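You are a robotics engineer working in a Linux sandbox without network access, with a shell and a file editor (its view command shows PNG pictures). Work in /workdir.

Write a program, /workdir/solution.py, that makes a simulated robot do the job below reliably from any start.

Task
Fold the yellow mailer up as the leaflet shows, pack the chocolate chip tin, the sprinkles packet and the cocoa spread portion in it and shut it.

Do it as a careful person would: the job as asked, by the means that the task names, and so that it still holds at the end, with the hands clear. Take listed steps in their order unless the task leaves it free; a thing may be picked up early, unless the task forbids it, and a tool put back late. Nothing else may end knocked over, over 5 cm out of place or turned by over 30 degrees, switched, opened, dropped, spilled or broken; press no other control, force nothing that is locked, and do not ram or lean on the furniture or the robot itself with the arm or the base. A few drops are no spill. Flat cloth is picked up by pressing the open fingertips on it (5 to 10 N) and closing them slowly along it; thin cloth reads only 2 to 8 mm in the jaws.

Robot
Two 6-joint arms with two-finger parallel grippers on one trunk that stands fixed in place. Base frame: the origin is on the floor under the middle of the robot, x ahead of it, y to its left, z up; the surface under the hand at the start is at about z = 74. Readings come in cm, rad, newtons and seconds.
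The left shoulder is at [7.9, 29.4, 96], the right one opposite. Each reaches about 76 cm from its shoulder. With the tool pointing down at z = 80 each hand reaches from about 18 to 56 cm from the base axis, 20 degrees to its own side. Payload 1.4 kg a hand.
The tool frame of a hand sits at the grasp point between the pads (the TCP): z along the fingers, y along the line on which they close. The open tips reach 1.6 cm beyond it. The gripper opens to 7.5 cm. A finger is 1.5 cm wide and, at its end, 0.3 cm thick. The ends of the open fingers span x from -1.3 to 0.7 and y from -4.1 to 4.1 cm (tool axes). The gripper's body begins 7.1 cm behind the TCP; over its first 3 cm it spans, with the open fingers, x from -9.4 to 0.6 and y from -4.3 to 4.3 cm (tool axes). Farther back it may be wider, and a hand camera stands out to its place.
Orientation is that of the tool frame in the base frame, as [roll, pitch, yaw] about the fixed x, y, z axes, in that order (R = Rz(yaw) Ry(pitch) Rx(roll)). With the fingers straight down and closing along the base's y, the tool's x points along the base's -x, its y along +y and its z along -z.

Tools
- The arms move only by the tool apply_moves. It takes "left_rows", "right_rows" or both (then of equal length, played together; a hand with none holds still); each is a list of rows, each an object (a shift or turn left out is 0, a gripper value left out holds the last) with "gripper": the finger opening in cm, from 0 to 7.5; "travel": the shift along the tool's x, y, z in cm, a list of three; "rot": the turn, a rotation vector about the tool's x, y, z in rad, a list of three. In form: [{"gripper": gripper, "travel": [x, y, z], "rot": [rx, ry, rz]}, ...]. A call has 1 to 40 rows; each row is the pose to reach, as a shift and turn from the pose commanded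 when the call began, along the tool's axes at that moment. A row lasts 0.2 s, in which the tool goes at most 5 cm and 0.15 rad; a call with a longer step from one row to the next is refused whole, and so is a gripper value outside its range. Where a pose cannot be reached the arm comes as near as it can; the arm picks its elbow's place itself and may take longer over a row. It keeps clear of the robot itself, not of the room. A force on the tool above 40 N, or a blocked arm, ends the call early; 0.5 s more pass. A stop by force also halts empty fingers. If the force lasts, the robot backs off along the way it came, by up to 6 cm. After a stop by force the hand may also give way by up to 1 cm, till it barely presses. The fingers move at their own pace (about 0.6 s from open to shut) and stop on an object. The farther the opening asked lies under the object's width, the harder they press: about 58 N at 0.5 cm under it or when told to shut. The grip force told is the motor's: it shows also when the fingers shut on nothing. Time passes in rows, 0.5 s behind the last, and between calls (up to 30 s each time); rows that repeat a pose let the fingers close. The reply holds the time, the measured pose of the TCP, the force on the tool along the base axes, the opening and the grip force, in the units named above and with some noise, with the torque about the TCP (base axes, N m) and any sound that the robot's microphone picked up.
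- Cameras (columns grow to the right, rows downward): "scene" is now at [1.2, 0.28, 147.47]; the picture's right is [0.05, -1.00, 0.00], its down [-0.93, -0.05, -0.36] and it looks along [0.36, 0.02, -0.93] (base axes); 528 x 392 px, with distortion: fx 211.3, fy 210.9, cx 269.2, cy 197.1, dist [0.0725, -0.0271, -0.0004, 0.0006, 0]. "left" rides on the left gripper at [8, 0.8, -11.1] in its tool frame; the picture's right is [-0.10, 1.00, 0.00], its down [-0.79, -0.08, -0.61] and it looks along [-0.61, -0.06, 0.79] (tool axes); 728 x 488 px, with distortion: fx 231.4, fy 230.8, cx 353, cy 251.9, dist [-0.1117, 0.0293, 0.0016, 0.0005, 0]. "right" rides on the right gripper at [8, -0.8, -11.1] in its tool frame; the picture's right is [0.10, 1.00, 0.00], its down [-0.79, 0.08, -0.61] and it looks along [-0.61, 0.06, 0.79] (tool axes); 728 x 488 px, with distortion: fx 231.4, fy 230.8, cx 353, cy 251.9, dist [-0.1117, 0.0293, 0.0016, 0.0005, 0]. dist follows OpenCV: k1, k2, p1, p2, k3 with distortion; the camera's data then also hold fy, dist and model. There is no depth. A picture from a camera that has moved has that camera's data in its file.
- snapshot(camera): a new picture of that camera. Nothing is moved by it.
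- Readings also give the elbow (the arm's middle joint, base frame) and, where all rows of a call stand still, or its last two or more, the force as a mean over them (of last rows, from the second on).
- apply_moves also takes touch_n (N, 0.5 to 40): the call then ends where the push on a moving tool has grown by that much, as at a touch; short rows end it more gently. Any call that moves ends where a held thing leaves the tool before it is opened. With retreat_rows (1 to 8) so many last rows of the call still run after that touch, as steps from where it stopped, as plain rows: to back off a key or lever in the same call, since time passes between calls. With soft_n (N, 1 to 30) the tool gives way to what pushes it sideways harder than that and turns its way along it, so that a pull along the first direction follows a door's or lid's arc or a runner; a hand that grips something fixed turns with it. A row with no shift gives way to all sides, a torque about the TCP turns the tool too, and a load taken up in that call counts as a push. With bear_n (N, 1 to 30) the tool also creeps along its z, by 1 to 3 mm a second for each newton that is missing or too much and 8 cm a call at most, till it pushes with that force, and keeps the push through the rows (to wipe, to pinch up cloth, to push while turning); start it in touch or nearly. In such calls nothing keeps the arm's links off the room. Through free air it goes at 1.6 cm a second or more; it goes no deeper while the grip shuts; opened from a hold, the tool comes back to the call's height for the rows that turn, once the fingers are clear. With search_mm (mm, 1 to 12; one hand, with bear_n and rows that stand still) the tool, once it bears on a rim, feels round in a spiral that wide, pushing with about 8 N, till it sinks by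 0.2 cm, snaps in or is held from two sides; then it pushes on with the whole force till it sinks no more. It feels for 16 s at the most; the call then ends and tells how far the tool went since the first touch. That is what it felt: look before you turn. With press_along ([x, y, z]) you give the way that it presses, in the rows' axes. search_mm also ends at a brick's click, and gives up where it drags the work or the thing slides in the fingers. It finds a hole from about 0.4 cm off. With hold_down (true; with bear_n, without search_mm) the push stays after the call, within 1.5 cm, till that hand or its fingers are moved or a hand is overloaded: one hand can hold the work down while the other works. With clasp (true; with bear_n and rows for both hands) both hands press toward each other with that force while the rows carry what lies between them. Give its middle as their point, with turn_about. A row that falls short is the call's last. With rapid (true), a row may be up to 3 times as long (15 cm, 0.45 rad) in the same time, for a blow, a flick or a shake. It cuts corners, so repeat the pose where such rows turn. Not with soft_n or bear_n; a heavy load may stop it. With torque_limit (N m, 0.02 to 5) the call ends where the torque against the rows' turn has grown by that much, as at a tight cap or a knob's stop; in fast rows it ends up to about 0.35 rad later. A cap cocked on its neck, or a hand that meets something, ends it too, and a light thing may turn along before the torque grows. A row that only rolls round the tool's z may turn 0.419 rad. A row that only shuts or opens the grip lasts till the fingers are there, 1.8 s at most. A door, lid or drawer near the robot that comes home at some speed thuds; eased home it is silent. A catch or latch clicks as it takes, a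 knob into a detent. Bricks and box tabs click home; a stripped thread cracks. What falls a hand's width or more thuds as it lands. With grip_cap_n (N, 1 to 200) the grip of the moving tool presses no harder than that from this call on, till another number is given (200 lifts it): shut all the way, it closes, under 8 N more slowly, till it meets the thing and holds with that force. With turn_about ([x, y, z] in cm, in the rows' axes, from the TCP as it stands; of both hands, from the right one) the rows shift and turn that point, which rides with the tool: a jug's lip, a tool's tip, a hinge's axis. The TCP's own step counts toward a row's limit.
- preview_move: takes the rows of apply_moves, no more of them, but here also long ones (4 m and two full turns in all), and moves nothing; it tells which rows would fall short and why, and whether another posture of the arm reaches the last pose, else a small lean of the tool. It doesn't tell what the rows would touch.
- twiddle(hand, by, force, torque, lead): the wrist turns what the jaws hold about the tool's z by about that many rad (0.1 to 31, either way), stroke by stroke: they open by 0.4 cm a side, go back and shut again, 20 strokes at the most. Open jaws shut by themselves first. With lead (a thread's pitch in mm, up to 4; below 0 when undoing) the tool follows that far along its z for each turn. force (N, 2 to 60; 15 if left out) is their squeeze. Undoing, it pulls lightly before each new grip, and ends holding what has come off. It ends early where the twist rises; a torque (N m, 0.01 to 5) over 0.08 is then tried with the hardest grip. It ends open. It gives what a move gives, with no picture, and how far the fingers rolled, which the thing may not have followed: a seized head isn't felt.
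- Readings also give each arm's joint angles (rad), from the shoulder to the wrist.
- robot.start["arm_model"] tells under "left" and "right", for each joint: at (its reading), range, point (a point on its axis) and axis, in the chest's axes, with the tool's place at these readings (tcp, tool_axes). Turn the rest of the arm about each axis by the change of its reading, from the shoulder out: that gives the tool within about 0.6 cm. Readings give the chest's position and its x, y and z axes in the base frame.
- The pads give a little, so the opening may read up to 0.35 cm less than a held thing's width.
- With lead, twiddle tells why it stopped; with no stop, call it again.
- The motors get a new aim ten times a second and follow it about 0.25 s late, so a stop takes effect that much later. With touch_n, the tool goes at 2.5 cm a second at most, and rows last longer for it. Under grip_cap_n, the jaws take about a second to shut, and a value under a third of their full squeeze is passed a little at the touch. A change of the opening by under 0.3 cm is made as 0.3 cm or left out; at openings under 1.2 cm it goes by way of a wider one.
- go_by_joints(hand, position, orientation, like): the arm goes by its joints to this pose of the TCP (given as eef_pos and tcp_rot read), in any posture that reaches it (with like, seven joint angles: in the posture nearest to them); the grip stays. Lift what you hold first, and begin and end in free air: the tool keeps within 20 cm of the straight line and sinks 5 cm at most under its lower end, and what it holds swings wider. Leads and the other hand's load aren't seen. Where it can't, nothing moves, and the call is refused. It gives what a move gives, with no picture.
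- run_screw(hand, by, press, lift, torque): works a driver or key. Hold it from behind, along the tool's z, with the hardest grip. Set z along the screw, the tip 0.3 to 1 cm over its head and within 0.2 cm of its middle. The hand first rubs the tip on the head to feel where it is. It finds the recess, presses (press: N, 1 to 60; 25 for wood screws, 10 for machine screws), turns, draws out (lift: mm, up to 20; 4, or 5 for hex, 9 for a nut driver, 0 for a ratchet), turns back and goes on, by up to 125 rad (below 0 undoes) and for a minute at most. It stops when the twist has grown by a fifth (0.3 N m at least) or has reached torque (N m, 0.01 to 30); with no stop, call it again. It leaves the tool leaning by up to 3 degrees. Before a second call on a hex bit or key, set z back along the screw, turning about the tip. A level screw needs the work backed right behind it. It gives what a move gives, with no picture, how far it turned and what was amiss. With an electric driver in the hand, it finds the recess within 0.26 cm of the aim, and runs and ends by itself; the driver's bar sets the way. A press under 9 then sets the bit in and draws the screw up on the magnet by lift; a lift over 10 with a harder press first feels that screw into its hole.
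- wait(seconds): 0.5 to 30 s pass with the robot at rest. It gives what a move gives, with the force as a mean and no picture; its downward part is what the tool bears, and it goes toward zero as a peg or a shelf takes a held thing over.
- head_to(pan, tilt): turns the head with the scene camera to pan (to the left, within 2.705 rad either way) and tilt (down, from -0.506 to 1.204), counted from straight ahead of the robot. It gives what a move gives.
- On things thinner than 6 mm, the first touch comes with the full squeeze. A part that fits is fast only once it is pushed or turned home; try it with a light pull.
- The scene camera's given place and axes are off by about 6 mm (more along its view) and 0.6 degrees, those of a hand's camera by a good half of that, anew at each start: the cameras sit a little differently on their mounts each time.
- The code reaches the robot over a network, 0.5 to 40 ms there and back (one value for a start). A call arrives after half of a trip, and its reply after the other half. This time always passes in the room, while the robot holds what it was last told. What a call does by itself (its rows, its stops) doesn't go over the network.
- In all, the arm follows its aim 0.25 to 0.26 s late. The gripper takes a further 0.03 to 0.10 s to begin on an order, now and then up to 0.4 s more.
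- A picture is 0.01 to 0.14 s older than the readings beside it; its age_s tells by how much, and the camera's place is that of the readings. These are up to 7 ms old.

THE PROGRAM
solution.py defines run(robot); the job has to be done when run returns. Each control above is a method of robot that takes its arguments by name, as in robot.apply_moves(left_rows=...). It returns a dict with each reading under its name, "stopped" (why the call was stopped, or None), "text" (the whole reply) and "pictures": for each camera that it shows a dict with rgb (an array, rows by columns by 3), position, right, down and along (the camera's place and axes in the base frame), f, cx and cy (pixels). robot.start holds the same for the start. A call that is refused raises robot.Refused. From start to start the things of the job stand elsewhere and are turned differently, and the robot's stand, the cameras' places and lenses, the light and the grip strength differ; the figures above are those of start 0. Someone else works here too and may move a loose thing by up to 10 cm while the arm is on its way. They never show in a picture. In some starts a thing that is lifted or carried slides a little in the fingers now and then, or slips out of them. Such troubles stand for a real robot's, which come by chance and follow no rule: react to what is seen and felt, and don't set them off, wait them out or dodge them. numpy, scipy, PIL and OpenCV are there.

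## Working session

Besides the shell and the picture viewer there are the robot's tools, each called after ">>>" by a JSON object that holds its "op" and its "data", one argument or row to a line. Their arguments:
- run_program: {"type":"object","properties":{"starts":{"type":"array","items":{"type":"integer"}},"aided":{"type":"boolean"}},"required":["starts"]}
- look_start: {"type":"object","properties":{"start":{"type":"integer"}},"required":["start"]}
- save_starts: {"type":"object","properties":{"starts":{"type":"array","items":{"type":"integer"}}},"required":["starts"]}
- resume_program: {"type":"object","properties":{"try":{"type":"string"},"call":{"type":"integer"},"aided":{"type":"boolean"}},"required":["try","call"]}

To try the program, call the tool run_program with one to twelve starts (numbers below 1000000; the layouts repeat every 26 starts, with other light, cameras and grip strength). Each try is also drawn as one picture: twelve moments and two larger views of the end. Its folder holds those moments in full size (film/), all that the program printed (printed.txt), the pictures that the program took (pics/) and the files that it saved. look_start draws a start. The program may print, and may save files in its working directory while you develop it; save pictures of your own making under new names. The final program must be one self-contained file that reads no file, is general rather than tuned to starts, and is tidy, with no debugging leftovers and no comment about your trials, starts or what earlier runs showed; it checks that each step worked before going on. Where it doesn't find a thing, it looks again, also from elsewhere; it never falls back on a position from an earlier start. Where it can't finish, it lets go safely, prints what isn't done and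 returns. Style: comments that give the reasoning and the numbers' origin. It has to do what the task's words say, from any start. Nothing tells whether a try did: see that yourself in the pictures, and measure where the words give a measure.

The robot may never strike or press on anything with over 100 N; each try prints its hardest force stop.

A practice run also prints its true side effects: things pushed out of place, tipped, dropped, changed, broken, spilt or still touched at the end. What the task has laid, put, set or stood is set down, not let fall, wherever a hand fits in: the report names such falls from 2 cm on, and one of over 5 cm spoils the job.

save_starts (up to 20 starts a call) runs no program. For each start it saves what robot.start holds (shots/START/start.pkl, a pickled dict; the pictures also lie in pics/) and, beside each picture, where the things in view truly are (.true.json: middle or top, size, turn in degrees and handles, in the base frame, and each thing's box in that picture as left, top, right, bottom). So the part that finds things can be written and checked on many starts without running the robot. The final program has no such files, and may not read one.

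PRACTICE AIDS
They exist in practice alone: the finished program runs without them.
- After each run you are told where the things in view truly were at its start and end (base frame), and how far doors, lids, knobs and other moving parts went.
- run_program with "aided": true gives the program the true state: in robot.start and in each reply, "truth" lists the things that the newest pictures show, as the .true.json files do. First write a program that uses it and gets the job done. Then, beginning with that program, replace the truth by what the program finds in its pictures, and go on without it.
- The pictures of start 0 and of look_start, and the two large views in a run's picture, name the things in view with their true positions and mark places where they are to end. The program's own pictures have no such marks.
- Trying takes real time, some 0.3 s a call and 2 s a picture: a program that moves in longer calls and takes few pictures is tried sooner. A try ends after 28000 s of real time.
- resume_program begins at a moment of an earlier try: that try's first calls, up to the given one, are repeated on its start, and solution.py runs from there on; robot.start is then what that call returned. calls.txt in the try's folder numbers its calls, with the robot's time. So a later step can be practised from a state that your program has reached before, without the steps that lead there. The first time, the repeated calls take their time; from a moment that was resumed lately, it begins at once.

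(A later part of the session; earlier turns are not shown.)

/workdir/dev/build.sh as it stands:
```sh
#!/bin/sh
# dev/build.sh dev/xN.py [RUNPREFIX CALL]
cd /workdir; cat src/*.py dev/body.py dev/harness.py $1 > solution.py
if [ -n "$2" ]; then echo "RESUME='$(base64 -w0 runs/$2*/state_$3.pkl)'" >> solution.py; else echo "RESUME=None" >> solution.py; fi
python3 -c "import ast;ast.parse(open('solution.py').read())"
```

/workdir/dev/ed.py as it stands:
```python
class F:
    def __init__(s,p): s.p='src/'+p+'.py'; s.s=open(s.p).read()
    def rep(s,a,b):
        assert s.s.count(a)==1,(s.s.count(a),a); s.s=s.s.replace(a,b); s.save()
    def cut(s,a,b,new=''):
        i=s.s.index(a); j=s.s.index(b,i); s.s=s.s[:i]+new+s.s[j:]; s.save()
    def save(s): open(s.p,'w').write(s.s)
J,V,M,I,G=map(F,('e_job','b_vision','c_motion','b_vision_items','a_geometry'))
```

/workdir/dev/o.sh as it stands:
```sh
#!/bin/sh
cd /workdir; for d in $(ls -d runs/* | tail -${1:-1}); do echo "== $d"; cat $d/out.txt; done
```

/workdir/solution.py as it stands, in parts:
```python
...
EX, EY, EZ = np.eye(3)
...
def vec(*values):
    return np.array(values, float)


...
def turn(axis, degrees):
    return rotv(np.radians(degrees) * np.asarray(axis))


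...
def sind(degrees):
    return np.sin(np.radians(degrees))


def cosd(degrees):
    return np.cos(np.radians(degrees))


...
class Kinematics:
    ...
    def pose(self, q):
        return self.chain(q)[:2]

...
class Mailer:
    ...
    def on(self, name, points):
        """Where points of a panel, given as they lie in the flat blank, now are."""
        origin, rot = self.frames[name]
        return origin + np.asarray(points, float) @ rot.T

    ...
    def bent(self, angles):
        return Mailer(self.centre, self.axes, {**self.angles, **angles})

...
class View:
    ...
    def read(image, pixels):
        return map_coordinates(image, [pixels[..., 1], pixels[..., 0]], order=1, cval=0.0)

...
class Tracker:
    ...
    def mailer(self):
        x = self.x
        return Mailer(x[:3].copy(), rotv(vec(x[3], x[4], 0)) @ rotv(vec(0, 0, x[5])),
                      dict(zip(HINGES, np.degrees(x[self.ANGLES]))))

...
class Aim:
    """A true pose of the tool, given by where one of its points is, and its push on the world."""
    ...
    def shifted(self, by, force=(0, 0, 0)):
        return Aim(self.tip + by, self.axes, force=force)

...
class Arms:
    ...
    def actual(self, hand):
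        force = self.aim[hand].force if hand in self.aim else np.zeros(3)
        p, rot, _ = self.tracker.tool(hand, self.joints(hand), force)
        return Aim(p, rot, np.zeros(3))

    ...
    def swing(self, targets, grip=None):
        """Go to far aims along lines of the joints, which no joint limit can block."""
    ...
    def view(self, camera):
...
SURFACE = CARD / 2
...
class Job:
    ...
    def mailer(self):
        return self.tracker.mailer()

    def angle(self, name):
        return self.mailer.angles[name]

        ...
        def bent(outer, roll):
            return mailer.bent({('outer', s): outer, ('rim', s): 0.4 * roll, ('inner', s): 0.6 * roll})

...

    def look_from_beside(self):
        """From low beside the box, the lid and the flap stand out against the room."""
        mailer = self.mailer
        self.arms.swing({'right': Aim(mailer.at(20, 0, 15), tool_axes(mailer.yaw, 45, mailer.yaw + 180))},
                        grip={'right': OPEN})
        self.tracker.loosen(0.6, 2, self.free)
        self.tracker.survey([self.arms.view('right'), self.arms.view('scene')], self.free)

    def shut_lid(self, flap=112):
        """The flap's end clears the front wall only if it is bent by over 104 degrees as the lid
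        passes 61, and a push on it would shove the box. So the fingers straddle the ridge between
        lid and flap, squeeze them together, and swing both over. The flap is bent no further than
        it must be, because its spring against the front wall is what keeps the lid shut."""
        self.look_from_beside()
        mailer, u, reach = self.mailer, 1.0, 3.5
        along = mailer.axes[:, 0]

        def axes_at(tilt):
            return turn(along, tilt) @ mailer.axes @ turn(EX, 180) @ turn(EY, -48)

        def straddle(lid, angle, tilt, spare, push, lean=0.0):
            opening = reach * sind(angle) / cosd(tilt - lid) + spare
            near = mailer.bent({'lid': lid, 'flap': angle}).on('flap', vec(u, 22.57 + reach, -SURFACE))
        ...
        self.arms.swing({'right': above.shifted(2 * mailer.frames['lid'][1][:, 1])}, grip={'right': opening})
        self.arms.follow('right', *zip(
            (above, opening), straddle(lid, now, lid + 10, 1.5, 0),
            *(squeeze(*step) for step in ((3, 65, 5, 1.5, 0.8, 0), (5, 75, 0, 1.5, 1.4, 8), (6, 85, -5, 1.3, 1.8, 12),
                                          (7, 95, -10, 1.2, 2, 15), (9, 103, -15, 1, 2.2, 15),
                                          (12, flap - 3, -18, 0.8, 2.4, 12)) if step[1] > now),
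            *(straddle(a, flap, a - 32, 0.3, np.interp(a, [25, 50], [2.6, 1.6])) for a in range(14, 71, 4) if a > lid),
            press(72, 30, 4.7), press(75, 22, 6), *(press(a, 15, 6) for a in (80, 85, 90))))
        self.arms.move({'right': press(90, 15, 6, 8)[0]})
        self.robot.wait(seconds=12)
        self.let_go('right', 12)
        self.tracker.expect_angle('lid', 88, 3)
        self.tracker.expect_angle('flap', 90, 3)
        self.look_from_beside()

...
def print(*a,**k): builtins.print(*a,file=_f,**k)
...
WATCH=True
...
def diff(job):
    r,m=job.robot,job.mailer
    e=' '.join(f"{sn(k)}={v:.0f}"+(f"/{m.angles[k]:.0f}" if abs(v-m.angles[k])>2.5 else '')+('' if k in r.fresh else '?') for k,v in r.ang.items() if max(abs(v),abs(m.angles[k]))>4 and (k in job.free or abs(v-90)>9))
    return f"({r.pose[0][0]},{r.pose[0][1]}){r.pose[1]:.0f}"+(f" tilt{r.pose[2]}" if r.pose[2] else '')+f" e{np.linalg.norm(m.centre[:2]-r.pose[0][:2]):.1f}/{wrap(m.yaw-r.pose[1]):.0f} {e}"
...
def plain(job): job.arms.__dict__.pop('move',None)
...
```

```bash
cd /workdir && sh dev/o.sh 2; grep -h "^1[4-7] " runs/073_start{44,45,62,50}/out.txt
```

```text
== runs/077_start50
441 [20.  -0.2 14.6] [ 0.  -0.2 -0.4] [0. 0. 0.] 7.5 3 50 [41.5, 0.8] -94.0 
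445 [ 0.7  4.3 22. ] [ 0.1 -0.1 -0.4] [0. 0. 0.] 3.7 3 50 [41.5, 0.8] -94.0 
447 [ 0.7  4.4 20.1] [ 0.1 -0.1 -0.3] [0. 0. 0.] 3.7 3 50 [41.5, 0.8] -94.0 
449 [ 0.7  4.5 19.9] [-0.   0.2 -0.1] [-0.1  0.1  0.3] 4.19 3 53 [41.5, 0.8] -94.0 
451 [ 0.8  4.1 18.7] [ 0.1  0.  -0.3] [-0.1 -0.2 -0.4] 4.7 8 60 [41.5, 0.8] -94.0 
453 [ 0.8  4.  17.8] [ 0.1  0.2 -0.2] [-0.2  0.  -0.7] 4.99 11 62 [41.5, 0.8] -94.0 
455 [ 0.7  3.8 17.2] [0.  0.2 0.1] [-0.3  0.  -0.9] 4.99 14 66 [41.5, 0.8] -94.0 
457 [ 0.5  3.5 16.5] [-0.2  0.1  0.3] [-0.3 -0.1 -1.1] 4.99 18 66 [41.5, 0.8] -94.0 
459 [ 0.5  3.1 15.3] [-0.1 -0.1 -0.1] [-0.2 -0.1 -1.6] 4.7 21 58 [40.2, 0.9] -96.0 
461 [ 1.   2.7 14.1] [ 0.3  0.  -0.6] [-0.  -0.2 -1.7] 4.7 13 57 [38.1, 1.2] -98.0 
463 [ 1.   2.2 13.6] [ 0.3 -0.1 -0.8] [-0.3 -0.7 -1.4] 4.1 15 57 [38.1, 1.1] -98.0 
465 [ 0.6  1.4 13.9] [-0.1 -0.3 -0.2] [-0.7 -0.6 -0.6] 4.1 11 57 [37.0, 1.7] -101.0 
467 [ 0.5  1.3 13.9] [-0.1  0.1  0. ] [-0.6 -0.3 -0.4] 4.1 13 57 [37.0, 1.7] -101.0 
469 [ 0.5  0.8 13.8] [-0.2  0.2  0.3] [-0.5 -0.4 -0.4] 4.1 17 57 [37.0, 1.7] -101.0 
471 [ 0.5  0.2 13.5] [-0.2  0.1  0.3] [-0.3 -0.6 -0.5] 4.1 21 57 [37.0, 1.7] -101.0 
473 [ 0.5 -0.2 13.2] [-0.2  0.2  0.4] [-0.1 -0.7 -0.7] 4.1 25 57 [37.0, 1.7] -101.0 
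475 [ 0.5 -0.7 12.8] [-0.2  0.1  0.5] [ 0.1 -0.9 -1. ] 4.1 31 57 [37.0, 1.7] -101.0 
477 [ 0.6 -1.4 11.9] [-0.1 -0.2  0.1] [ 0.3 -1.  -1.3] 4.1 40 57 [37.0, 1.7] -101.0 
479 [ 0.5 -1.9 11.5] [-0.1 -0.2  0.1] [ 0.4 -0.9 -1.2] 4.1 45 57 [37.0, 1.7] -101.0 
481 [ 0.6 -2.2 10.9] [-0.1 -0.2  0.1] [ 0.6 -0.6 -1.1] 4.1 51 57 [37.0, 1.7] -101.0 
483 [ 0.6 -2.5 10.5] [-0.1 -0.1  0.2] [ 0.6 -0.5 -1.3] 4.1 58 57 [37.0, 1.7] -101.0 
485 [ 0.7 -2.7  9.9] [ 0.  -0.1  0.2] [ 0.7 -0.3 -1.5] 4.1 64 57 [37.0, 1.7] -101.0 
487 [ 0.8 -3.2  8.6] [ 0.2 -0.3 -0.5] [ 0.7 -0.2 -1.7] 4.1 76 57 [37.0, 1.7] -101.0 
489 [ 0.8 -3.4  8.1] [ 0.1 -0.3 -0.4] [ 0.5  0.1 -1.2] 4.1 83 57 [37.0, 1.7] -101.0 
491 [ 0.8 -3.2  7.9] [ 0.2  0.  -0. ] [ 0.4  0.4 -0.8] 4.1 87 56 [37.0, 1.7] -101.0 
493 [ 0.9 -2.9  8. ] [0.3 0.7 0.3] [ 0.3  0.8 -1.6] 4.69 86 55 [37.0, 1.8] -101.0 
495 [ 0.6 -4.   7.8] [-0.1  0.4  0.4] [-0.   0.1 -1.9] 5.98 87 54 [36.8, 1.8] -102.0 
497 [ 0.5 -4.3  7.4] [-0.2  0.4  0.3] [ 0.1 -0.3 -2.3] 5.98 87 53 [36.8, 1.8] -102.0 
499 [ 0.1 -4.4  7.4] [-0.6  0.4  0.9] [ 0.3 -0.6 -2.6] 5.98 88 51 [36.8, 1.8] -102.0 
501 [-0.4 -4.4  7.3] [-1.1  0.4  1.5] [ 0.8 -1.  -3.5] 5.97 88 48 [36.8, 1.8] -102.0 
503 [-0.3 -4.2  7.3] [-0.9  0.6  1.5] [-0.   1.4 -7.9] 5.97 88 44 [36.8, 1.8] -102.0 
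506 [ 0.7 -4.8 18. ] [0.  0.  0.2] [0. 0. 0.] 5.98 56 46 [36.8, 1.8] -102.0 
508 [20.1 -0.1 14.8] [ 0.1 -0.1 -0.2] [0. 0. 0.] 7.49 56 46 [36.8, 1.8] -102.0 
(36.8,1.8)-102 e3.2/5 lid=56/87 w+=94/97 w-=98/100 flap=46/22
== runs/078_start50
426 [ 8.4  5.7 24.4] [ 0.3 -0.2] [0. 0.] 4.98 2 0 [41.6, 0.8] -94.0 
428 [ 3.6  5.6 19.5] [ 0.1 -0.2] [0. 0.] 4.98 2 0 [41.6, 0.8] -94.0 
430 [ 3.5  5.6 19.5] [ 0.1 -0.2] [0. 0.] 0.11 -1 2 [41.6, 0.8] -94.0 
432 [ 3.7 10.4 15.8] [0.1 0.1] [0. 0.] 0.1 4 103 [42.7, 0.9] -94.0 26
434 [ 3.5  8.8 15.1] [-0.2 -0.4] [-0.8 -2.1] 2.53 9 97 [42.7, 0.9] -94.0 26
436 [ 3.6  8.8 15.2] [-0.1 -0. ] [-0.4 -1.7] 2.53 9 97 [42.7, 0.9] -94.0 26
438 [ 3.5  8.7 15.1] [-0.1  0.3] [-0.  -1.7] 2.53 9 98 [42.7, 0.9] -94.0 26
440 [ 3.5  8.7 15. ] [-0.1  0.5] [ 0.2 -2. ] 2.53 10 100 [42.7, 0.9] -94.0 26
443 [ 3.5  3.2 18.4] [ 0. -0.] [0. 0.] 4.02 3 57 [41.7, 0.9] -94.0 
445 [ 8.5 -0.9 21.4] [0.  0.2] [0. 0.] 4.02 3 57 [41.7, 0.9] -94.0 
447 [43.2 -7.6 21.7] [-0.1 -0.2] [0. 0.] 7.5 3 57 [41.7, 0.9] -94.0 
(41.7,0.9)-94 e0.1/-0 w+=92/97 w-=98/100 flap=57/51?
455 [20.  -0.  14.8] [-0.  -0.2] [0. 0.] 7.5 3 51 [41.7, 0.9] -94.0 
459 [ 0.8  4.5 21.9] [ 0.1 -0.5] [0. 0.] 3.81 3 51 [41.7, 0.9] -94.0 
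461 [ 0.7  4.5 20.1] [ 0.  -0.3] [0. 0.] 3.81 3 51 [41.7, 0.9] -94.0 
463 [ 0.6  4.5 19.8] [ 0.2 -0.1] [-0.   0.3] 4.3 3 54 [41.7, 0.9] -94.0 
465 [ 0.8  4.1 18.7] [-0.  -0.2] [-0.2 -0.4] 4.7 7 59 [41.7, 0.9] -94.0 
467 [ 0.7  4.  17.9] [ 0.2 -0.1] [-0.  -0.8] 4.99 11 62 [41.7, 0.9] -94.0 
469 [ 0.6  3.6 17.2] [0.1 0. ] [-0. -1.] 4.99 13 68 [41.7, 0.9] -94.0 
471 [ 0.5  3.4 16.6] [0.  0.4] [ 0.  -1.2] 4.99 17 68 [41.7, 0.9] -94.0 
473 [ 0.8  3.1 15.1] [-0.  -0.3] [ 0.1 -1.8] 4.7 10 57 [38.5, 1.3] -99.0 
475 [ 1.1  2.9 14. ] [ 0.2 -0.7] [ 0.  -1.7] 4.7 12 57 [38.5, 1.3] -99.0 
477 [ 1.   2.3 13.7] [ 0.  -0.7] [-0.7 -1.3] 4.1 14 57 [38.5, 1.3] -99.0 
479 [ 0.5  1.2 13.9] [-0.5 -0.3] [-0.7 -0.6] 4.1 11 57 [37.2, 2.0] -105.0 
481 [ 0.5  1.2 14. ] [0.1 0.2] [-0.2 -0.3] 4.1 12 57 [37.2, 2.0] -105.0 
483 [ 0.5  0.7 13.6] [0.1 0.1] [-0.3 -0.4] 4.1 16 57 [37.2, 2.0] -105.0 
485 [ 0.4  0.3 13.5] [0.3 0.3] [-0.4 -0.3] 4.1 19 57 [37.2, 2.0] -105.0 
487 [ 0.5 -0.1 13.2] [0.3 0.4] [-0.7 -0.5] 4.1 23 57 [37.2, 2.0] -105.0 
489 [ 0.4 -0.6 12.7] [0.2 0.4] [-0.9 -0.7] 4.1 29 57 [37.2, 2.0] -105.0 
491 [ 0.5 -1.2 12.1] [0.  0.3] [-1.1 -1. ] 4.1 36 57 [37.2, 2.0] -105.0 
493 [ 0.5 -1.8 11.6] [-0.1  0.2] [-1.2 -1.2] 4.1 43 57 [37.2, 2.0] -105.0 
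495 [ 0.6 -2.3 11. ] [-0.3  0.2] [-1.1 -1.2] 4.1 50 57 [37.2, 2.0] -105.0 
497 [ 0.7 -2.6 10.3] [-0.3 -0. ] [-0.8 -1.4] 4.1 58 57 [37.2, 2.0] -105.0 
499 [ 0.7 -2.8  9.8] [-0.2  0.1] [-0.5 -1.4] 4.1 64 57 [37.2, 2.0] -105.0 
501 [ 0.9 -3.1  8.6] [-0.2 -0.5] [-0.3 -1.6] 4.1 77 57 [37.2, 2.0] -105.0 
503 [ 0.9 -3.4  8. ] [-0.3 -0.6] [-0.1 -1.1] 4.1 84 57 [37.2, 2.0] -105.0 
505 [ 0.8 -3.2  7.9] [ 0. -0.] [ 0.2 -0.5] 4.1 86 56 [37.2, 2.0] -105.0 
507 [ 0.9 -2.9  8. ] [0.7 0.3] [ 0.6 -1.4] 4.69 85 55 [37.1, 2.0] -106.0 
509 [ 0.6 -4.1  7.8] [0.3 0.4] [-0.1 -1.6] 5.98 87 54 [36.7, 2.1] -107.0 
511 [ 0.4 -4.4  7.4] [0.2 0.3] [-0.4 -2. ] 5.98 87 53 [36.7, 2.1] -107.0 
513 [ 0.1 -4.4  7.3] [0.4 0.9] [-0.6 -2.3] 5.97 88 51 [36.7, 2.1] -107.0 
515 [-0.3 -4.3  7.3] [0.5 1.4] [-1.  -3.1] 5.95 88 49 [36.7, 2.1] -107.0 
517 [-0.2 -4.1  7.3] [0.7 1.5] [ 1.4 -7.9] 5.97 88 45 [36.7, 2.1] -107.0 
520 [ 0.7 -4.8 18. ] [-0.   0.1] [0. 0.] 5.98 56 45 [36.7, 2.1] -107.0 
522 [20.2 -0.1 14.7] [-0.1 -0.3] [0. 0.] 7.49 56 45 [36.7, 2.1] -107.0 
(36.7,2.1)-107 e3.8/12 lid=56/87 w+=92/96 w-=98/100 flap=45/14
14 #365 t754 fold left wing in (41.7,0.1)-89 e0.6/-0 w-=99
15 #396 t810 fold right wing in (41.4,0.1)-89 e0.4/-1 w-=98 w+=97
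16 #415 t863 crease flap (41.2,0.2)-89 e0.4/-0 w-=98/101 flap=54/51? w+=96/100
17 #457 t929 shut lid (41.2,0.3)-91 e0.6/0 w-=98? flap=89? w+=96? lid=91/95?  in[0.  3.  1.2] 153 t0  in[5.3 2.1 1.1] -3 t0  in[-5.3  2.5  1. ] -1 t0
14 #353 t727 fold left wing in (43.5,0.3)-91 e0.3/0 w-=99
15 #384 t784 fold right wing in (43.3,0.4)-90 e0.4/-0 w+=91 w-=99
16 #403 t837 crease flap (43.6,0.7)-93 e0.4/-0 flap=51/48? w+=91/95 w-=96
17 #445 t902 shut lid (43.7,0.7)-93 e0.4/-0 flap=89? lid=91/94? w+=91/94 w-=96?  in[-1.1  2.9  1.2] -58 t0  in[5.5 2.2 1.1] 179 t0  in[-5.6  2.5  1. ] -6 t0
14 #400 t788 fold left wing in (41.8,0.5)-92 e0.2/0 w-=95
15 #432 t846 fold right wing in (41.6,0.5)-92 e0.2/-0 w+=97 w-=93
16 #451 t899 crease flap (41.5,0.7)-93 e0.1/-0 w+=95/99 w-=94/97 flap=54/50?
17 #493 t964 shut lid (41.4,0.9)-95 e0.1/0 w+=95 lid=91/95? w-=94/97? flap=89?  in[0.7 3.  1.2] -109 t0  in[5.3 2.2 1.1] 179 t0  in[-5.5  2.6  1. ] -180 t0
14 #389 t784 fold left wing in (42.0,0.7)-93 e0.1/0 w-=99
15 #420 t839 fold right wing in (42.0,0.8)-94 e0.2/-0 w+=97 w-=98
16 #439 t890 crease flap (41.5,0.8)-94 e0.1/-1 w+=94/99 w-=98 flap=53/50?
17 #511 t1007 shut lid (39.2,1.1)-96 e0.2/-0 lid=56 w+=94 w-=98 flap=46  in[0.7 3.  1.2] -171 t0  in[5.2 2.2 1.1] 179 t0  in[-5.4  1.1  1. ] -8 t0
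```

```bash
cd /workdir && sed -n 120,246p src/a_geometry.py; grep -n "def crease_flap" -A32 runs/073_start44/solution.py
```

```text
        lift = cmath.phase(span / (upper + fore * bend))
        fifth = complex(*self.fifth[::2]) * pitch
        across, before = hand[0] * fifth.real + hand[2] * fifth.imag, self.fifth @ self.hand
        q = self.zero + (
            swing * np.sign(self.axes[0][2]), -lift, -cmath.phase(bend),
            lift + cmath.phase(bend) - cmath.phase(pitch),
            (math.asin(min(1, max(-1, hand[1, 2]))) - math.asin(self.hand[1, 2]))
            * np.sign(np.cross(self.fifth, self.hand[:, 2])[1]),
            (math.atan2(before[1], before[0]) - math.atan2(across[1], across[0]))
            * np.sign(self.axes[5] @ self.tool[:, 2]))
        middle = self.limits.mean(1)
        q = (q - middle + np.pi) % (2 * np.pi) - np.pi + middle
        return q, min((q - self.limits[:, 0]).min(), (self.limits[:, 1] - q).min(), 3 * (0.95 - cos))


# ---------------------------------------------------------------- the mailer
# The blank, measured in rectified hand-camera pictures. Its frame lies in the middle of the floor
# panel: u runs along the length, v toward the lid. Paired panels are keyed by (name, sign of u).
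CARD = 0.15
HALF_LENGTH, HALF_DEPTH, HEIGHT = 9.57, 5.6, 6.0


def lay_out_blank():
    """For each panel: its parent, a point of its crease, the way it sticks out, its outline."""
    def both(half):
        return half + [(-u, v) for u, v in half[::-1]]

    panels = {
        'floor': (None, (0, 0), (0, 1), both([(9.57, -5.6), (9.57, 5.6)])),
        'front': ('floor', (0, -5.6), (0, -1), both([(9.35, -11.5), (9.35, -5.6)])),
        'back': ('floor', (0, 5.6), (0, 1), both([(9.35, 5.6), (9.35, 11.6)])),
        'lid': ('back', (0, 11.6), (0, 1), both([(8.75, 11.6), (8.75, 22.57)])),
        'flap': ('lid', (0, 22.57), (0, 1),
                 both([(8.17, 22.57), (8.17, 26.2), (7.6, 27.5), (6.3, 28.08)])),
    }
    ear = [(9.35, 5.8), (13.9, 5.8), (14.3, 6.2), (14.3, 9.83), (11.93, 11.23), (9.35, 11.42)]
    wing = [(8.75, 11.75), (10, 12.05), (11, 12.67), (12, 13.67), (13, 15), (13.77, 16.4),
            (13.77, 20.27), (8.75, 22)]
    for s in (1, -1):
        for name, parent, outline in (
                ('front ear', 'front', [(u, -v) for u, v in ear]),
                ('back ear', 'back', ear),
                ('wing', 'lid', wing),
                ('outer', 'floor', [(9.57, -5.63), (15.6, -5.63), (15.6, 5.63), (9.57, 5.63)]),
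                ('rim', ('outer', s), [(15.6, -5.33), (16.05, -5.33), (16.05, 5.33), (15.6, 5.33)]),
                ('inner', ('rim', s),
                 [(16.05, -5.33), (21.8, -5.08), (21.8, 5.08), (16.05, 5.33)])):
            panels[name, s] = (parent, (s * outline[0][0], 0), (s, 0),
                               [(s * u, v) for u, v in outline])
    return panels


class Panel:
    def __init__(self, parent, crease, out, outline):
        self.parent = parent
        self.crease, self.out = vec(*crease, 0), vec(*out, 0)
        self.axis = np.cross(self.out, EZ)      # a positive angle folds the panel up
        corners = np.c_[np.array(outline, float), np.zeros(len(outline))]
        if np.cross(corners[1] - corners[0], corners[2] - corners[1])[2] < 0:
            corners = corners[::-1]
        self.corners = corners
        self.sides = np.roll(corners, -1, 0) - corners
        self.normals = unit(np.cross(self.sides, EZ))
        self.offsets = (self.normals * corners).sum(1)
        self.area = np.cross(corners, self.sides)[:, 2].sum() / 2


PANELS = {name: Panel(*spec) for name, spec in lay_out_blank().items()}
HINGES = list(PANELS)[1:]


def lineage(name):
    """The hinges that move a panel."""
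    return [] if name == 'floor' else lineage(PANELS[name].parent) + [name]


class Mailer:
    """The blank at a place, with its creases at given angles."""

    def __init__(self, centre, axes, angles):
        self.centre, self.axes, self.angles = centre, axes, angles
        self.yaw = bearing(axes[:, 0])
        self.frames = {'floor': (centre, axes)}
        for name in HINGES:
            panel = PANELS[name]
            origin, rot = self.frames[panel.parent]
            folded = rot @ turn(panel.axis, angles[name])
            self.frames[name] = (origin + (rot - folded) @ panel.crease, folded)

    def at(self, u, v, z=0.0):
        return self.centre + self.axes @ vec(u, v, z)

    def on(self, name, points):
        """Where points of a panel, given as they lie in the flat blank, now are."""
        origin, rot = self.frames[name]
        return origin + np.asarray(points, float) @ rot.T

    def outline(self, name):
        return self.on(name, PANELS[name].corners)

    def bent(self, angles):
        return Mailer(self.centre, self.axes, {**self.angles, **angles})

    def moved(self, centre, yaw):
        return Mailer(vec(centre[0], centre[1], self.centre[2]), turn(EZ, yaw), self.angles)

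    def distance(self, points):
        """From each point to the nearest panel."""
        nearest = np.full(len(points), np.inf)
        for name, panel in PANELS.items():
            origin, rot = self.frames[name]
            local = (points - origin) @ rot
            beside = np.maximum((local @ panel.normals.T - panel.offsets).max(1), 0)
            nearest = np.minimum(nearest, np.hypot(beside, local[:, 2]))
        return nearest

    def trace(self, eye, targets):
        """The first panel (-1: none) on the ray to each target, and its depth (the target's is 1)."""
        first, depth = np.full(len(targets), -1), np.full(len(targets), np.inf)
        for i, (name, panel) in enumerate(PANELS.items()):
            origin, rot = self.frames[name]
            start, rays = (eye - origin) @ rot, (targets - eye) @ rot
            t = -start[2] / np.where(abs(rays[:, 2]) < 1e-9, 1e-9, rays[:, 2])
            inside = ((start + t[:, None] * rays) @ panel.normals.T <= panel.offsets).all(1)
            hit = inside & (t > 0) & (t < depth)
            first[hit], depth[hit] = i, t[hit]
        return first, depth
1631:    def crease_flap(self):
1632-        """A push would fold the lid, not the flap, so the flap is pinched and turned about its
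1633-        crease. The hand cannot point upward, so the other one tips the box back meanwhile."""
1634-        self.hold_wall('left', 5, 46)
1635-        mailer, hold = self.mailer, self.arms.aim['left']
1636-        pivot = mailer.at(0, HALF_DEPTH)
1637-
1638-        def at(angle, back=0.0):
1639-            tip = turn(mailer.axes[:, 0], -np.interp(angle, [56, 106], [0, 26]))
1640-            bent = Mailer(pivot + tip @ (mailer.centre - pivot), tip @ mailer.axes, {**mailer.angles, 'flap': angle})
1641-            along, out, face = bent.frames['flap'][1].T
1642-            z = -(along + out) / np.sqrt(2)
1643-            return (Aim(pivot + tip @ (hold.tip - pivot), tip @ hold.axes),
1644-                    Aim(bent.on('flap', vec(3.5, 25.3, 0)) - back * z, np.array([np.cross(face, z), face, z]).T))
1645-
1646-        def turn_flap(*angles):
1647-            self.arms.move(dict(zip(HANDS, map(list, zip(*map(at, angles))))), step=1)
1648-
1649-        now = mailer.angles['flap']
1650-        self.work_on('flap')
1651-        self.arms.swing({'right': at(now, 7)[1]}, grip={'right': 5.0})
1652-        self.arms.move({'right': at(now)[1]})
1653-        self.arms.set_grip('right', SHUT)
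1654-        turn_flap(*np.linspace(now, 106, 12))
1655-        self.robot.wait(seconds=3)
1656-        turn_flap(96, 86, 76, 66, 56)
1657-        self.arms.set_grip('right', 4.0)
1658-        self.arms.move({'right': at(56, 7)[1]}, rest=0)
1659-        self.tracker.expect_angle('flap', 58, 10)
1660-        self.tracker.expect_angle('lid', 2, 5)
1661-        self.stand_by('right')
1662-        self.leave_wall('left')
1663-
```

```bash
cd /workdir && ls -d runs/06[4-9]* runs/07[0-2]*; cut -c1-150 runs/066*/out.txt | head -24; ls runs/077_start50/pics | head -40; cat dev/replay.py | head -50
```

```text
runs/064_start6
runs/065_start6
runs/066_start6
runs/067_start14
runs/068_start14
runs/069_start14
runs/070_start14
runs/070_start4
runs/070_start9
runs/071_start1
runs/071_start14
runs/071_start16
runs/071_start17
runs/071_start25
runs/071_start9
runs/072_start4
  296 r uvz [ 0.57  5.43 22.32] err [ 0.01  0.1  -0.09] f [0. 0. 0.] F [-3 -1 -1] w 3.99 lid=-1 flap=54 ([42.1, 2.8, 74.1], -93.0, 0)
  298 r uvz [ 0.5   5.17 20.12] err [-0.25  0.18 -0.28] f [0. 0. 0.] F [ 2 -1  1] w 3.99 lid=-1 flap=55 ([42.1, 2.8, 74.1], -93.0, 0)
  300 r uvz [ 0.49  5.19 19.91] err [ 0.04  0.18 -0.03] f [ 0.3 -0.2  0.3] F [2 0 1] w 4.39 lid=1 flap=56 ([42.1, 2.8, 74.1], -93.0, 0)
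  302 r uvz [ 0.62  4.2  18.72] err [ 0.21  0.03 -0.16] f [ 0.2 -0.4 -0.5] F [-2 -1  0] w 4.69 lid=6 flap=62 ([42.1, 2.8, 74.1], -93.0, 0)
  304 r uvz [ 0.95  3.91 17.86] err [ 0.34 -0.31 -0.09] f [ 0.2 -0.4 -0.9] F [-4 -1  1] w 5.02 lid=9 flap=70 ([42.1, 2.8, 74.1], -93.0, 0)
  306 r uvz [ 0.65  3.43 17.23] err [0.13 0.   0.18] f [ 0.  -0.1 -1.2] F [-4  0  1] w 5.02 lid=11 flap=77 ([42.1, 2.8, 74.1], -93.0, 0)
  308 r uvz [ 0.66  2.93 16.19] err [-0.25  0.02  0.04] f [ 0.  -0.1 -1.5] F [-4 -1  1] w 5.02 lid=9 flap=94 ([42.1, 2.8, 74.1], -93.0, 0)
  310 r uvz [ 0.72  2.85 15.32] err [-0.06 -0.05  0.01] f [ 0.3 -0.1 -1.8] F [-4 -1  1] w 4.72 lid=9 flap=105 ([42.1, 2.8, 74.1], -93.0, 0)
  312 r uvz [ 0.71  2.41 14.62] err [-0.1  -0.04  0.02] f [ 0.3 -0.1 -2. ] F [-3  0  2] w 4.72 lid=12 flap=110 ([42.1, 2.8, 74.1], -93.0, 0)
  314 r uvz [ 0.58  2.08 14.26] err [ 0.1   0.08 -0.09] f [-0.1 -0.  -2.3] F [2 0 2] w 3.96 lid=9 flap=122 ([41.7, 2.8, 74.1], -93.0, 0)
  316 r uvz [ 0.53  1.41 13.94] err [ 0.    0.13 -0.15] f [-0.2 -0.1 -2.2] F [5 1 3] w 3.96 lid=13 flap=122 ([41.7, 2.8, 74.1], -93.0, 0)
  318 r uvz [ 0.58  0.93 13.67] err [ 0.07  0.08 -0.1 ] f [-0.2 -0.2 -2.1] F [4 1 3] w 3.96 lid=17 flap=122 ([41.7, 2.8, 74.1], -93.0, 0)
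  320 r uvz [ 0.69  0.28 13.3 ] err [-0.05 -0.03 -0.12] f [-0.2 -0.3 -1.9] F [4 1 2] w 3.96 lid=21 flap=122 ([41.6, 2.7, 74.1], -93.0, 0)
  322 r uvz [ 0.71 -0.19 13.06] err [-0.02 -0.05  0.01] f [-0.2 -0.3 -1.6] F [5 2 2] w 3.96 lid=25 flap=122 ([41.5, 2.6, 74.1], -93.0, 0)
  324 r uvz [ 0.72 -0.72 12.64] err [-0.07 -0.05  0.01] f [-0.2 -0.2 -1.5] F [1 0 1] w 3.96 lid=29 flap=122 ([41.5, 2.6, 74.1], -94.0, 0)
  326 r uvz [ 0.72 -1.1  12.23] err [-0.   -0.06  0.05] f [-0.1 -0.2 -1.3] F [2 0 2] w 3.96 lid=32 flap=122 ([41.5, 2.6, 74.1], -94.0, 0)
  328 r uvz [ 0.73 -1.42 11.87] err [ 0.09 -0.07  0.18] f [-0.1 -0.1 -1.2] F [2 0 2] w 3.96 lid=36 flap=122 ([41.5, 2.6, 74.1], -94.0, 0)
  330 r uvz [ 0.68 -1.94 11.3 ] err [-0.05 -0.01  0.11] f [-0.2 -0.1 -1.2] F [4 1 2] w 3.99 lid=41 flap=122 ([41.5, 2.6, 74.1], -94.0, 0)
  332 r uvz [ 0.72 -2.26 10.7 ] err [-0.02 -0.05  0.05] f [-0.1 -0.  -1.2] F [1 1 1] w 3.99 lid=45 flap=122 ([41.5, 2.6, 74.1], -94.0, 0)
  334 r uvz [ 0.69 -2.53 10.24] err [ 0.02 -0.02  0.14] f [-0.1  0.  -1.2] F [2 1 1] w 3.99 lid=49 flap=122 ([41.5, 2.6, 74.1], -94.0, 0)
  336 r uvz [ 0.7  -2.91  9.66] err [-0.1  -0.03  0.14] f [-0.1  0.  -1.4] F [1 1 2] w 3.99 lid=53 flap=122 ([41.5, 2.6, 74.1], -94.0, 0)
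  338 r uvz [ 0.62 -3.4   8.67] err [-0.36  0.07 -0.26] f [-0.   0.1 -1.5] F [1 0 2] w 3.99 lid=62 flap=119 ([41.5, 2.6, 74.1], -94.0, 0)
  340 r uvz [ 0.73 -3.49  8.07] err [-0.28 -0.05 -0.26] f [ 0.3 -0.  -1.2] F [1 0 2] w 3.99 lid=66 flap=119 ([41.5, 2.6, 74.1], -94.0, 0)
  342 r uvz [ 0.71 -3.56  7.54] err [-0.2  -0.03 -0.17] f [ 0.6  0.  -1. ] F [0 0 2] w 3.96 lid=69 flap=119 ([41.6, 2.6, 74.1], -94.0, 0)
489_right.json
489_right.png
491_scene.json
491_scene.png
492_right.json
492_right.png
493_scene.json
493_scene.png
495_scene.json
495_scene.png
497_scene.json
497_scene.png
499_scene.json
499_scene.png
501_scene.json
501_scene.png
503_scene.json
503_scene.png
505_scene.json
505_scene.png
507_scene.json
507_scene.png
509_scene.json
509_scene.png
511_scene.json
511_scene.png
513_scene.json
513_scene.png
515_scene.json
515_scene.png
517_scene.json
517_scene.png
519_scene.json
519_scene.png
521_scene.json
521_scene.png
523_scene.json
523_scene.png
525_scene.json
525_scene.png
# offline: views + logged tracker states of a run
import pickle,glob,json
from PIL import Image
for f in sorted(glob.glob('src/*.py')): exec(open(f).read())
np.set_printoptions(precision=2,suppress=True,linewidth=200)
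def sn(k): return k if isinstance(k,str) else {'front ear':'fe','back ear':'be','outer':'o','rim':'t','inner':'i','wing':'w'}[k[0]]+'-+'[k[1]>0]
def loadrun(prefix):
    d=sorted(glob.glob(f'runs/{prefix}*'))[0]; log=pickle.load(open(d+'/log.pkl','rb'))
    st=pickle.load(open(sorted(glob.glob(d+'/state_*.pkl'))[0],'rb'))
    def mk(c,dd): o=c.__new__(c); o.__dict__.update(dd); return o
    T=mk(Tracker,st['tracker']); T.kin={h:mk(Kinematics,k) for h,k in st['kin'].items()}
    fs=[f for f in sorted(glob.glob(d+'/pics/*.png')) if '/000_' not in f][-len(log):]
    for e,f in zip(log,fs):
        assert e['camera'] in f,(e['camera'],f)
        p=json.load(open(f[:-3]+'json')); p['rgb']=np.array(Image.open(f).convert('RGB')); e['pic']=p; e['file']=f
    return T,log
def restore(T,e):
    T.x,T.cov=e['x'].copy(),e['cov'].copy(); v=View(e['camera'],e['pic'],e['joints']); T.place(v); return v
def overlay(v,m,scale=1.0):
    im=np.ascontiguousarray(v.rgb.copy())
    for n in PANELS:
        c=m.outline(n); P=np.concatenate([np.linspace(a,b,8) for a,b in zip(c,np.roll(c,-1,0))]); px=v.project(P); ok=v.sees(P,-50)
        for a,b,o1,o2 in zip(px,px[1:],ok,ok[1:]):
            if o1 and o2: cv2.line(im,tuple(np.round(a*16).astype(int)),tuple(np.round(b*16).astype(int)),(255,0,255),1,cv2.LINE_AA,4)
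    im=Image.fromarray(im)
    im=im.crop((120,60,420,261)) if v.camera=='scene' else im.rotate(180)
    return im.resize((int(728*scale),int(488*scale)),Image.LANCZOS)
def sheet(ims,cols=2,out='v/a.png'):
    w,h=ims[0].size; W=Image.new('RGB',(w*cols,h*((len(ims)+cols-1)//cols)))
    for i,im in enumerate(ims): W.paste(im,((i%cols)*w,(i//cols)*h))
    W.save(out)
def show(m): return f"{m.centre[:2]} {wrap(m.yaw):.1f} "+' '.join(f"{sn(k)}={v:.0f}" for k,v in m.angles.items() if abs(v)>2.5)
def crop(v,m,R=70,names=None,at=None,size=400):
    S=size/(2*R); c0=v.project(m.centre+6*EZ if at is None else at).astype(int); x0,y0=min(max(c0[0]-R,0),v.size[0]-2*R),min(max(c0[1]-R,0),v.size[1]-2*R)
    im=cv2.resize(v.rgb[y0:y0+2*R,x0:x0+2*R],(size,size),interpolation=cv2.INTER_CUBIC)
    for n in PANELS if names is None else names:
        c=m.outline(n); P=np.concatenate([np.linspace(a,b,8) for a,b in zip(c,np.roll(c,-1,0))])
        px=(v.project(P)-(x0,y0)+.5)*S-.5; cv2.polylines(im,[np.round(px.clip(-1e4,1e4)*16).astype(np.int32)],True,(255,0,255),1,cv2.LINE_AA,4)
    return Image.fromarray(im).rotate(0 if v.camera=='scene' else 180)
```

```bash
cd /workdir && sed -n '/    def choose/,/^def /p' src/b_vision.py | head -70; sed -n '/    def survey/,/    def /p' src/b_vision.py | head -40
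```

```text
    def choose(self, views, name, angles):
        """Fit a crease from each of these angles in turn, until most of its panel's edges are found."""
        x, cov, fits = self.x, self.cov, []
        for angle in angles:
            self.x, self.cov = x.copy(), cov.copy()
            self.expect_angle(name, angle, 12)
            fits.append((self.fit(views, name), self.x, self.cov))
            if fits[-1][0] > 0.5:
                break
        _, self.x, self.cov = max(fits, key=lambda fit: fit[0])

    def survey(self, views, hinges):
        """Edges are found only near where they are expected. So after the fit each of these creases
        is also tried at every other angle, and if one suits the pictures better, it is fitted anew."""
        def agreement(shape):
            return sum(view.agreement(shape) for view in views)

        before, found = (self.x.copy(), self.cov.copy()), {}
        self.fit(views)
        mailer = self.mailer()
        for name in hinges:
            # Another angle has to explain a quarter of the panel, and more the farther off it is.
            score, angle = max((agreement(mailer.bent({name: a})) - 0.03 * abs(a - mailer.angles[name]), a)
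                               for a in range(-24, 121, 8))
            if score > agreement(mailer) + max(PANELS[name].area / 4, 6):
                found[name] = angle
                mailer = mailer.bent(found)
        if found:
            self.x, self.cov = before
            for name, angle in found.items():
                self.expect_angle(name, angle, 6)
            self.fit(views)


def search_mailer(view, mailer, yaws):
    def survey(self, views, hinges):
        """Edges are found only near where they are expected. So after the fit each of these creases
        is also tried at every other angle, and if one suits the pictures better, it is fitted anew."""
        def agreement(shape):
```

```bash
cd /workdir
cat > /tmp/e.py <<'E'
exec(open('dev/ed.py').read())
old=open('runs/073_start44/solution.py').read()
i=old.index('    def crease_flap'); j=old.index('    def look_from_beside')
J.cut('    def crease_flap','    def look_from_beside',old[i:j])
J.cut("        mailer, u, reach = self.mailer, 1.0, 3.5","        self.arms.move({'right': press(90, 15, 6, 8)[0]})",'''        mailer, u = self.mailer, 1.0
        along, lid, now = mailer.axes[:, 0], mailer.angles['lid'], mailer.angles['flap']

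        def axes_at(tilt):
            return turn(along, tilt) @ mailer.axes @ turn(EX, 180) @ turn(EY, -48)

        def straddle(lid, angle, reach, tilt, spare, push, lean=0.0):
            opening = reach * sind(angle) / cosd(tilt - lid) + spare
            near = mailer.bent({'lid': lid, 'flap': angle}).on('flap', vec(u, 22.57 + reach, -SURFACE))
            return Aim(near, axes_at(tilt), vec(0.6, opening / 2, 1.6), turn(along, lean) @ EZ * -push), opening

        def press(lid, tilt, opening, push=2.5):
            far = mailer.bent({'lid': lid}).on('lid', vec(u, 19.1, -0.2))
            return Aim(far, axes_at(tilt), vec(0.6, -opening / 2, 1.6), turn(along, 10) @ EZ * -push), opening

        # The lid leans over under the push, and the more so the nearer to the ridge the fingertip is.
        # So that one begins far out on the flap, and moves in only once the flap is past a right angle.
        squeeze = [straddle(lid + give, *rest) for give, *rest in (
            (0, now, 4.3, 10, 1.5, 0), (2, 65, 4.3, 5, 1.5, 0.8), (4, 75, 4.3, 0, 1.5, 1.2, 8),
            (5, 85, 4.3, -5, 1.3, 1.5, 12), (6, 95, 4, -10, 1.2, 1.8, 15), (8, 103, 3.7, -15, 1, 2.2, 15),
            (11, flap - 3, 3.5, -18, 0.8, 2.4, 12))]
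        above, opening = straddle(lid, now - 12, 4.3, 10, 1.5, 0)
        self.arms.swing({'right': above.shifted(2 * EZ)}, grip={'right': opening})
        self.arms.follow('right', *zip(
            (above, opening), *squeeze,
            *(straddle(a, flap, 3.5, a - 32, 0.3, np.interp(a, [25, 50], [2.6, 1.6]))
              for a in np.linspace(lid + 14, 70, 15)),
            press(72, 30, 4.7), press(75, 22, 6), *(press(a, 15, 6) for a in (80, 85, 90))))
''')
E
python3 /tmp/e.py
cat > dev/x1.py <<'E'
class Stop(Exception): pass
def trial(job):
    global WATCH; WATCH=False
    A,r=job.arms,job.robot; mv=A.move; fol=A.follow
    def move(*a,**k):
        mv(*a,**k)
        A.view('scene'); a=A.actual('right'); m=job.mailer; near=a.p+a.axes@vec(.6,A.opening('right')/2,1.6)
        o,R=m.bent({n:r.ang[n] for n in('lid','flap')}).frames['flap']; l=(near-o)@R
        print(r.n,f'r{l[1]-22.57:.1f} {l[2]:.1f}',(A.aim['right'].force@m.axes).round(1)[1:],*[round(r.ang[n]) for n in('lid','flap')],r.pose[0][0],r.pose[1],r.pose[2] or '')
    for dv,n in ((.6,6),(-.6,6),(0,99)):
        def follow(hand,aims,ops):
            aims=[a.shifted(dv*job.mailer.axes[:,1],a.force) for a in aims]
            A.move=move; fol(hand,aims[:n],ops[:n]); plain(job)
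            if n<99: A.move({hand:list(aims[:n][::-1])+[aims[0].shifted(3*EZ)]}); raise Stop
        A.follow=follow; print('dv',dv)
        try: job.shut_lid()
        except Stop: pass
        print(diff(job))
E
sh dev/build.sh dev/x1.py 073_start50 439
```

```text
(no output)
```

>>> {"op": "resume_program", "data": {
  "try": "073_start50",
  "call": 439,
  "aided": true
}}

```text
start 50: the program ran to its end; ended at 942 s after 55 calls; force stops 0; side effects: tb box lid is still touched; tb box flap is still touched; picture: runs/079_start50/film.png
truly, at the start (base frame, cm): yellow mailer middle [45.4, 12.5, 74.1], turned 69.0 degrees; chocolate chip tin middle [44.5, -27.1, 75.1], turned 114.0 degrees; yellow mailer inside top [45.0, 12.6, 74.2], turned 69.0 degrees; sprinkles packet middle [56.6, -4.0, 75.0], turned 176.0 degrees; cocoa spread portion middle [41.8, 38.6, 74.9], turned -86.0 degrees; yellow mailer left inner wall middle [38.6, -5.2, 74.1], turned to 0.0 degrees (shut 90.0, open 0.0); yellow mailer left wall top middle [39.7, -2.3, 74.1], turned to 0.0 degrees (shut 90.0, open 0.0); yellow mailer left outer wall middle [40.9, 0.7, 74.1], turned to -0.0 degrees (shut 90.0, open 0.0); yellow mailer left back ear middle [33.3, 4.5, 74.1], turned to 0.0 degrees (shut 90.0, open 0.0); yellow mailer lid middle [29.5, 18.7, 74.1], turned to -0.0 degrees (shut 90.0, open 0.0); yellow mailer right lid wing middle [33.3, 29.0, 74.1], turned to 0.0 degrees (shut 90.0, open 0.0); yellow mailer left lid wing middle [25.4, 8.4, 74.1], turned to 0.0 degrees (shut 90.0, open 0.0); yellow mailer back wall middle [37.4, 15.6, 74.1], turned to -0.0 degrees (shut 90.0, open 0.0); yellow mailer left front ear middle [49.0, -1.6, 74.1],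 turned to -0.0 degrees (shut 90.0, open 0.0); yellow mailer tuck flap middle [21.8, 21.6, 74.1], turned to -0.0 degrees (shut 90.0, open 0.0); yellow mailer right back ear middle [41.8, 26.6, 74.1], turned to 0.0 degrees (shut 90.0, open 0.0)
truly, at the end (base frame, cm): yellow mailer middle [41.5, 0.8, 74.1], turned -94.0 degrees; chocolate chip tin middle [44.5, -0.1, 75.3], turned 95.0 degrees; yellow mailer inside top [41.9, 0.7, 74.2], turned -94.0 degrees; sprinkles packet middle [43.3, -4.5, 75.2], turned 85.0 degrees; cocoa spread portion middle [44.6, 6.0, 75.1], turned -94.0 degrees; yellow mailer tuck flap middle [41.4, 0.8, 88.6], turned to 114.0 degrees (shut 90.0, open 0.0); yellow mailer lid middle [45.1, 0.5, 85.3], turned to 18.0 degrees (shut 90.0, open 0.0); yellow mailer right lid wing middle [42.3, -7.9, 84.7], turned to 94.3 degrees (shut 90.0, open 0.0); yellow mailer left lid wing middle [43.6, 9.1, 84.7], turned to 97.5 degrees (shut 90.0, open 0.0); yellow mailer right wall top middle [40.8, -8.6, 80.1], turned to 85.8 degrees (shut 90.0, open 0.0); yellow mailer back wall middle [47.0, 0.4, 77.1], turned to 91.3 degrees (shut 90.0, open 0.0); yellow mailer front wall middle [35.9, 1.2, 77.1], turned to 90.2 degrees (shut 90.0, open 0.0); yellow mailer right inner wall middle [40.8, -8.3, 77.2], turned to 94.1 degrees (shut 90.0, open 0.0); yellow mailer left wall top middle [42.2, 10.1, 80.1], turned to 84.7 degrees (shut 90.0, open 0.0); yellow mailer right outer wall middle [40.8, -8.8, 77.1], turned to 89.6 degrees (shut 90.0, open 0.0); yellow mailer right back ear middle [43.8, -8.8, 76.9], turned to 89.5 degrees (shut 90.0, open 0.0)
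truly, parts that move: yellow mailer left inner wall turns from 90 (shut) to 0 (open) degrees: 0 at the start, 0 to 95.1 on the way, 95.1 at the end; yellow mailer left wall top turns from 90 (shut) to 0 (open) degrees: 0 at the start, 0 to 84.7 on the way, 84.7 at the end; yellow mailer left outer wall turns from 90 (shut) to 0 (open) degrees: -0 at the start, -0 to 89.6 on the way, 89.6 at the end; yellow mailer left back ear turns from 90 (shut) to 0 (open) degrees: 0 at the start, 0 to 0 on the way, 0 at the end; yellow mailer lid turns from 90 (shut) to 0 (open) degrees: -0 at the start, -0 to 18 on the way, 18 at the end; yellow mailer right lid wing turns from 90 (shut) to 0 (open) degrees: 0 at the start, 0 to 94.3 on the way, 94.3 at the end; yellow mailer left lid wing turns from 90 (shut) to 0 (open) degrees: 0 at the start, 0 to 97.6 on the way, 97.5 at the end; yellow mailer back wall turns from 90 (shut) to 0 (open) degrees: -0 at the start, -0 to 91.3 on the way, 91.3 at the end
```

```bash
cd /workdir && sh dev/o.sh 1
```

```text
== runs/079_start50
dv 0.6
445 r3.7 -0.9 [0. 0.] 3 50 41.5 -94.0 
447 r3.5 -0.2 [0.1 0.3] 3 53 41.5 -94.0 
449 r3.5 -0.2 [-0.1 -0.1] 7 58 41.5 -94.0 
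451 r3.0 -0.1 [ 0.  -0.6] 11 66 41.5 -94.0 
453 r2.8 0.0 [-0.  -0.8] 13 74 41.5 -94.0 
455 r2.7 -0.1 [ 0.  -1.2] 14 89 41.5 -94.0 
(41.5,0.8)-94 e0.1/-1 lid=4 w+=94 w-=98/100 flap=58/51
dv -0.6
462 r4.9 0.1 [0. 0.] 4 58 41.5 -94.0 
464 r4.9 0.1 [-0.1  0.3] 6 60 41.5 -94.0 
466 r5.0 0.0 [-0.3 -0.6] 9 69 41.5 -94.0 
468 r5.1 0.1 [ 0.1 -0.7] 10 78 41.5 -94.0 
470 r5.2 -0.1 [ 0.2 -0.8] 10 87 41.5 -94.0 
472 r5.0 -0.1 [ 0.4 -1. ] 10 95 41.5 -94.0 
(41.5,0.8)-94 e0.1/-1 lid=4 w+=94 w-=98/101 flap=58
dv 0
479 r4.6 -0.1 [0. 0.] 4 58 41.5 -94.0 
481 r4.5 0.2 [0.  0.3] 5 60 41.5 -94.0 
483 r4.3 0.1 [-0.1 -0.5] 9 67 41.5 -94.0 
485 r4.3 0.1 [ 0.1 -0.6] 10 75 41.5 -94.0 
487 r4.7 -0.1 [-0.  -0.8] 11 86 41.5 -94.0 
489 r4.5 -0.1 [ 0.3 -1. ] 11 97 41.5 -94.0 
491 r4.5 -0.3 [ 0.5 -1.4] 11 106 41.5 -94.0 
493 r4.4 -0.3 [ 0.5 -1.6] 13 112 41.5 -94.0 
   ! 494 stopped in row 3 (right hand): the held thing left the tool; the commanded pose is now the measured one ['stopped in row 3 (right hand): the held thing left the tool; the commanded pose is now the measured one']
  File "solution.py", line 912, in follow
    self.move({hand: aim.pushing(aim.force + extra)}, step=0.8, rest=1, grip={hand: opening})
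  File "solution.py", line 1947, in move
    mv(*a,**k)
  File "solution.py", line 855, in move
    self.play(rows, jaws, options)
  File "solution.py", line 891, in play
    raise Failed(self.reply['stopped'] or 'an arm fell short of its path')
<run_path>.Failed: stopped in row 3 (right hand): the held thing left the tool; the commanded pose is now the measured one
```

```bash
cd /workdir && tail -4 runs/079_start50/calls.txt | cut -c1-400; grep -l "held thing" runs/*/out.txt; grep -h "held thing" runs/0[0-7][0-8]*/out.txt | cut -c1-140 | head; ls runs/079_start50
```

```text
491 939.4 s snapshot
492 940.3 s apply_moves
493 940.3 s snapshot
494 942.0 s apply_moves
runs/036_start4/out.txt
runs/037_start4/out.txt
runs/060_start6/out.txt
runs/070_start4/out.txt
runs/073_start62/out.txt
runs/079_start50/out.txt
   ! 176 stopped in row 5 (left hand): the held thing left the tool; the commanded pose is now the measured one ['stopped in row 5 (left han
<run_path>.Failed: stopped in row 5 (left hand): the held thing left the tool; the commanded pose is now the measured one
   ! 179 stopped in row 5 (left hand): the held thing left the tool; the commanded pose is now the measured one ['stopped in row 5 (left han
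<run_path>.Failed: stopped in row 5 (left hand): the held thing left the tool; the commanded pose is now the measured one
   ! 305 stopped in row 13 (right hand): the held thing left the tool; the commanded pose is now the measured one ['stopped in row 13 (right
<run_path>.Failed: stopped in row 13 (right hand): the held thing left the tool; the commanded pose is now the measured one
   ! 455 stopped in row 6 (right hand): the held thing left the tool; the commanded pose is now the measured one ['stopped in row 6 (right h
   TROUBLE #455 shut the lid stopped in row 6 (right hand): the held thing left the tool; the commanded pose is now the measured one ['shut_
   ! 289 stopped in row 3 (right hand): the held thing left the tool; the commanded pose is now the measured one ['stopped in row 3 (right h
   TROUBLE #289 pack the chocolate chip tin stopped in row 3 (right hand): the held thing left the tool; the commanded pose is now the measu
calls.txt
film
film.png
log.pkl
out.txt
pics
printed.txt
solution.py
```

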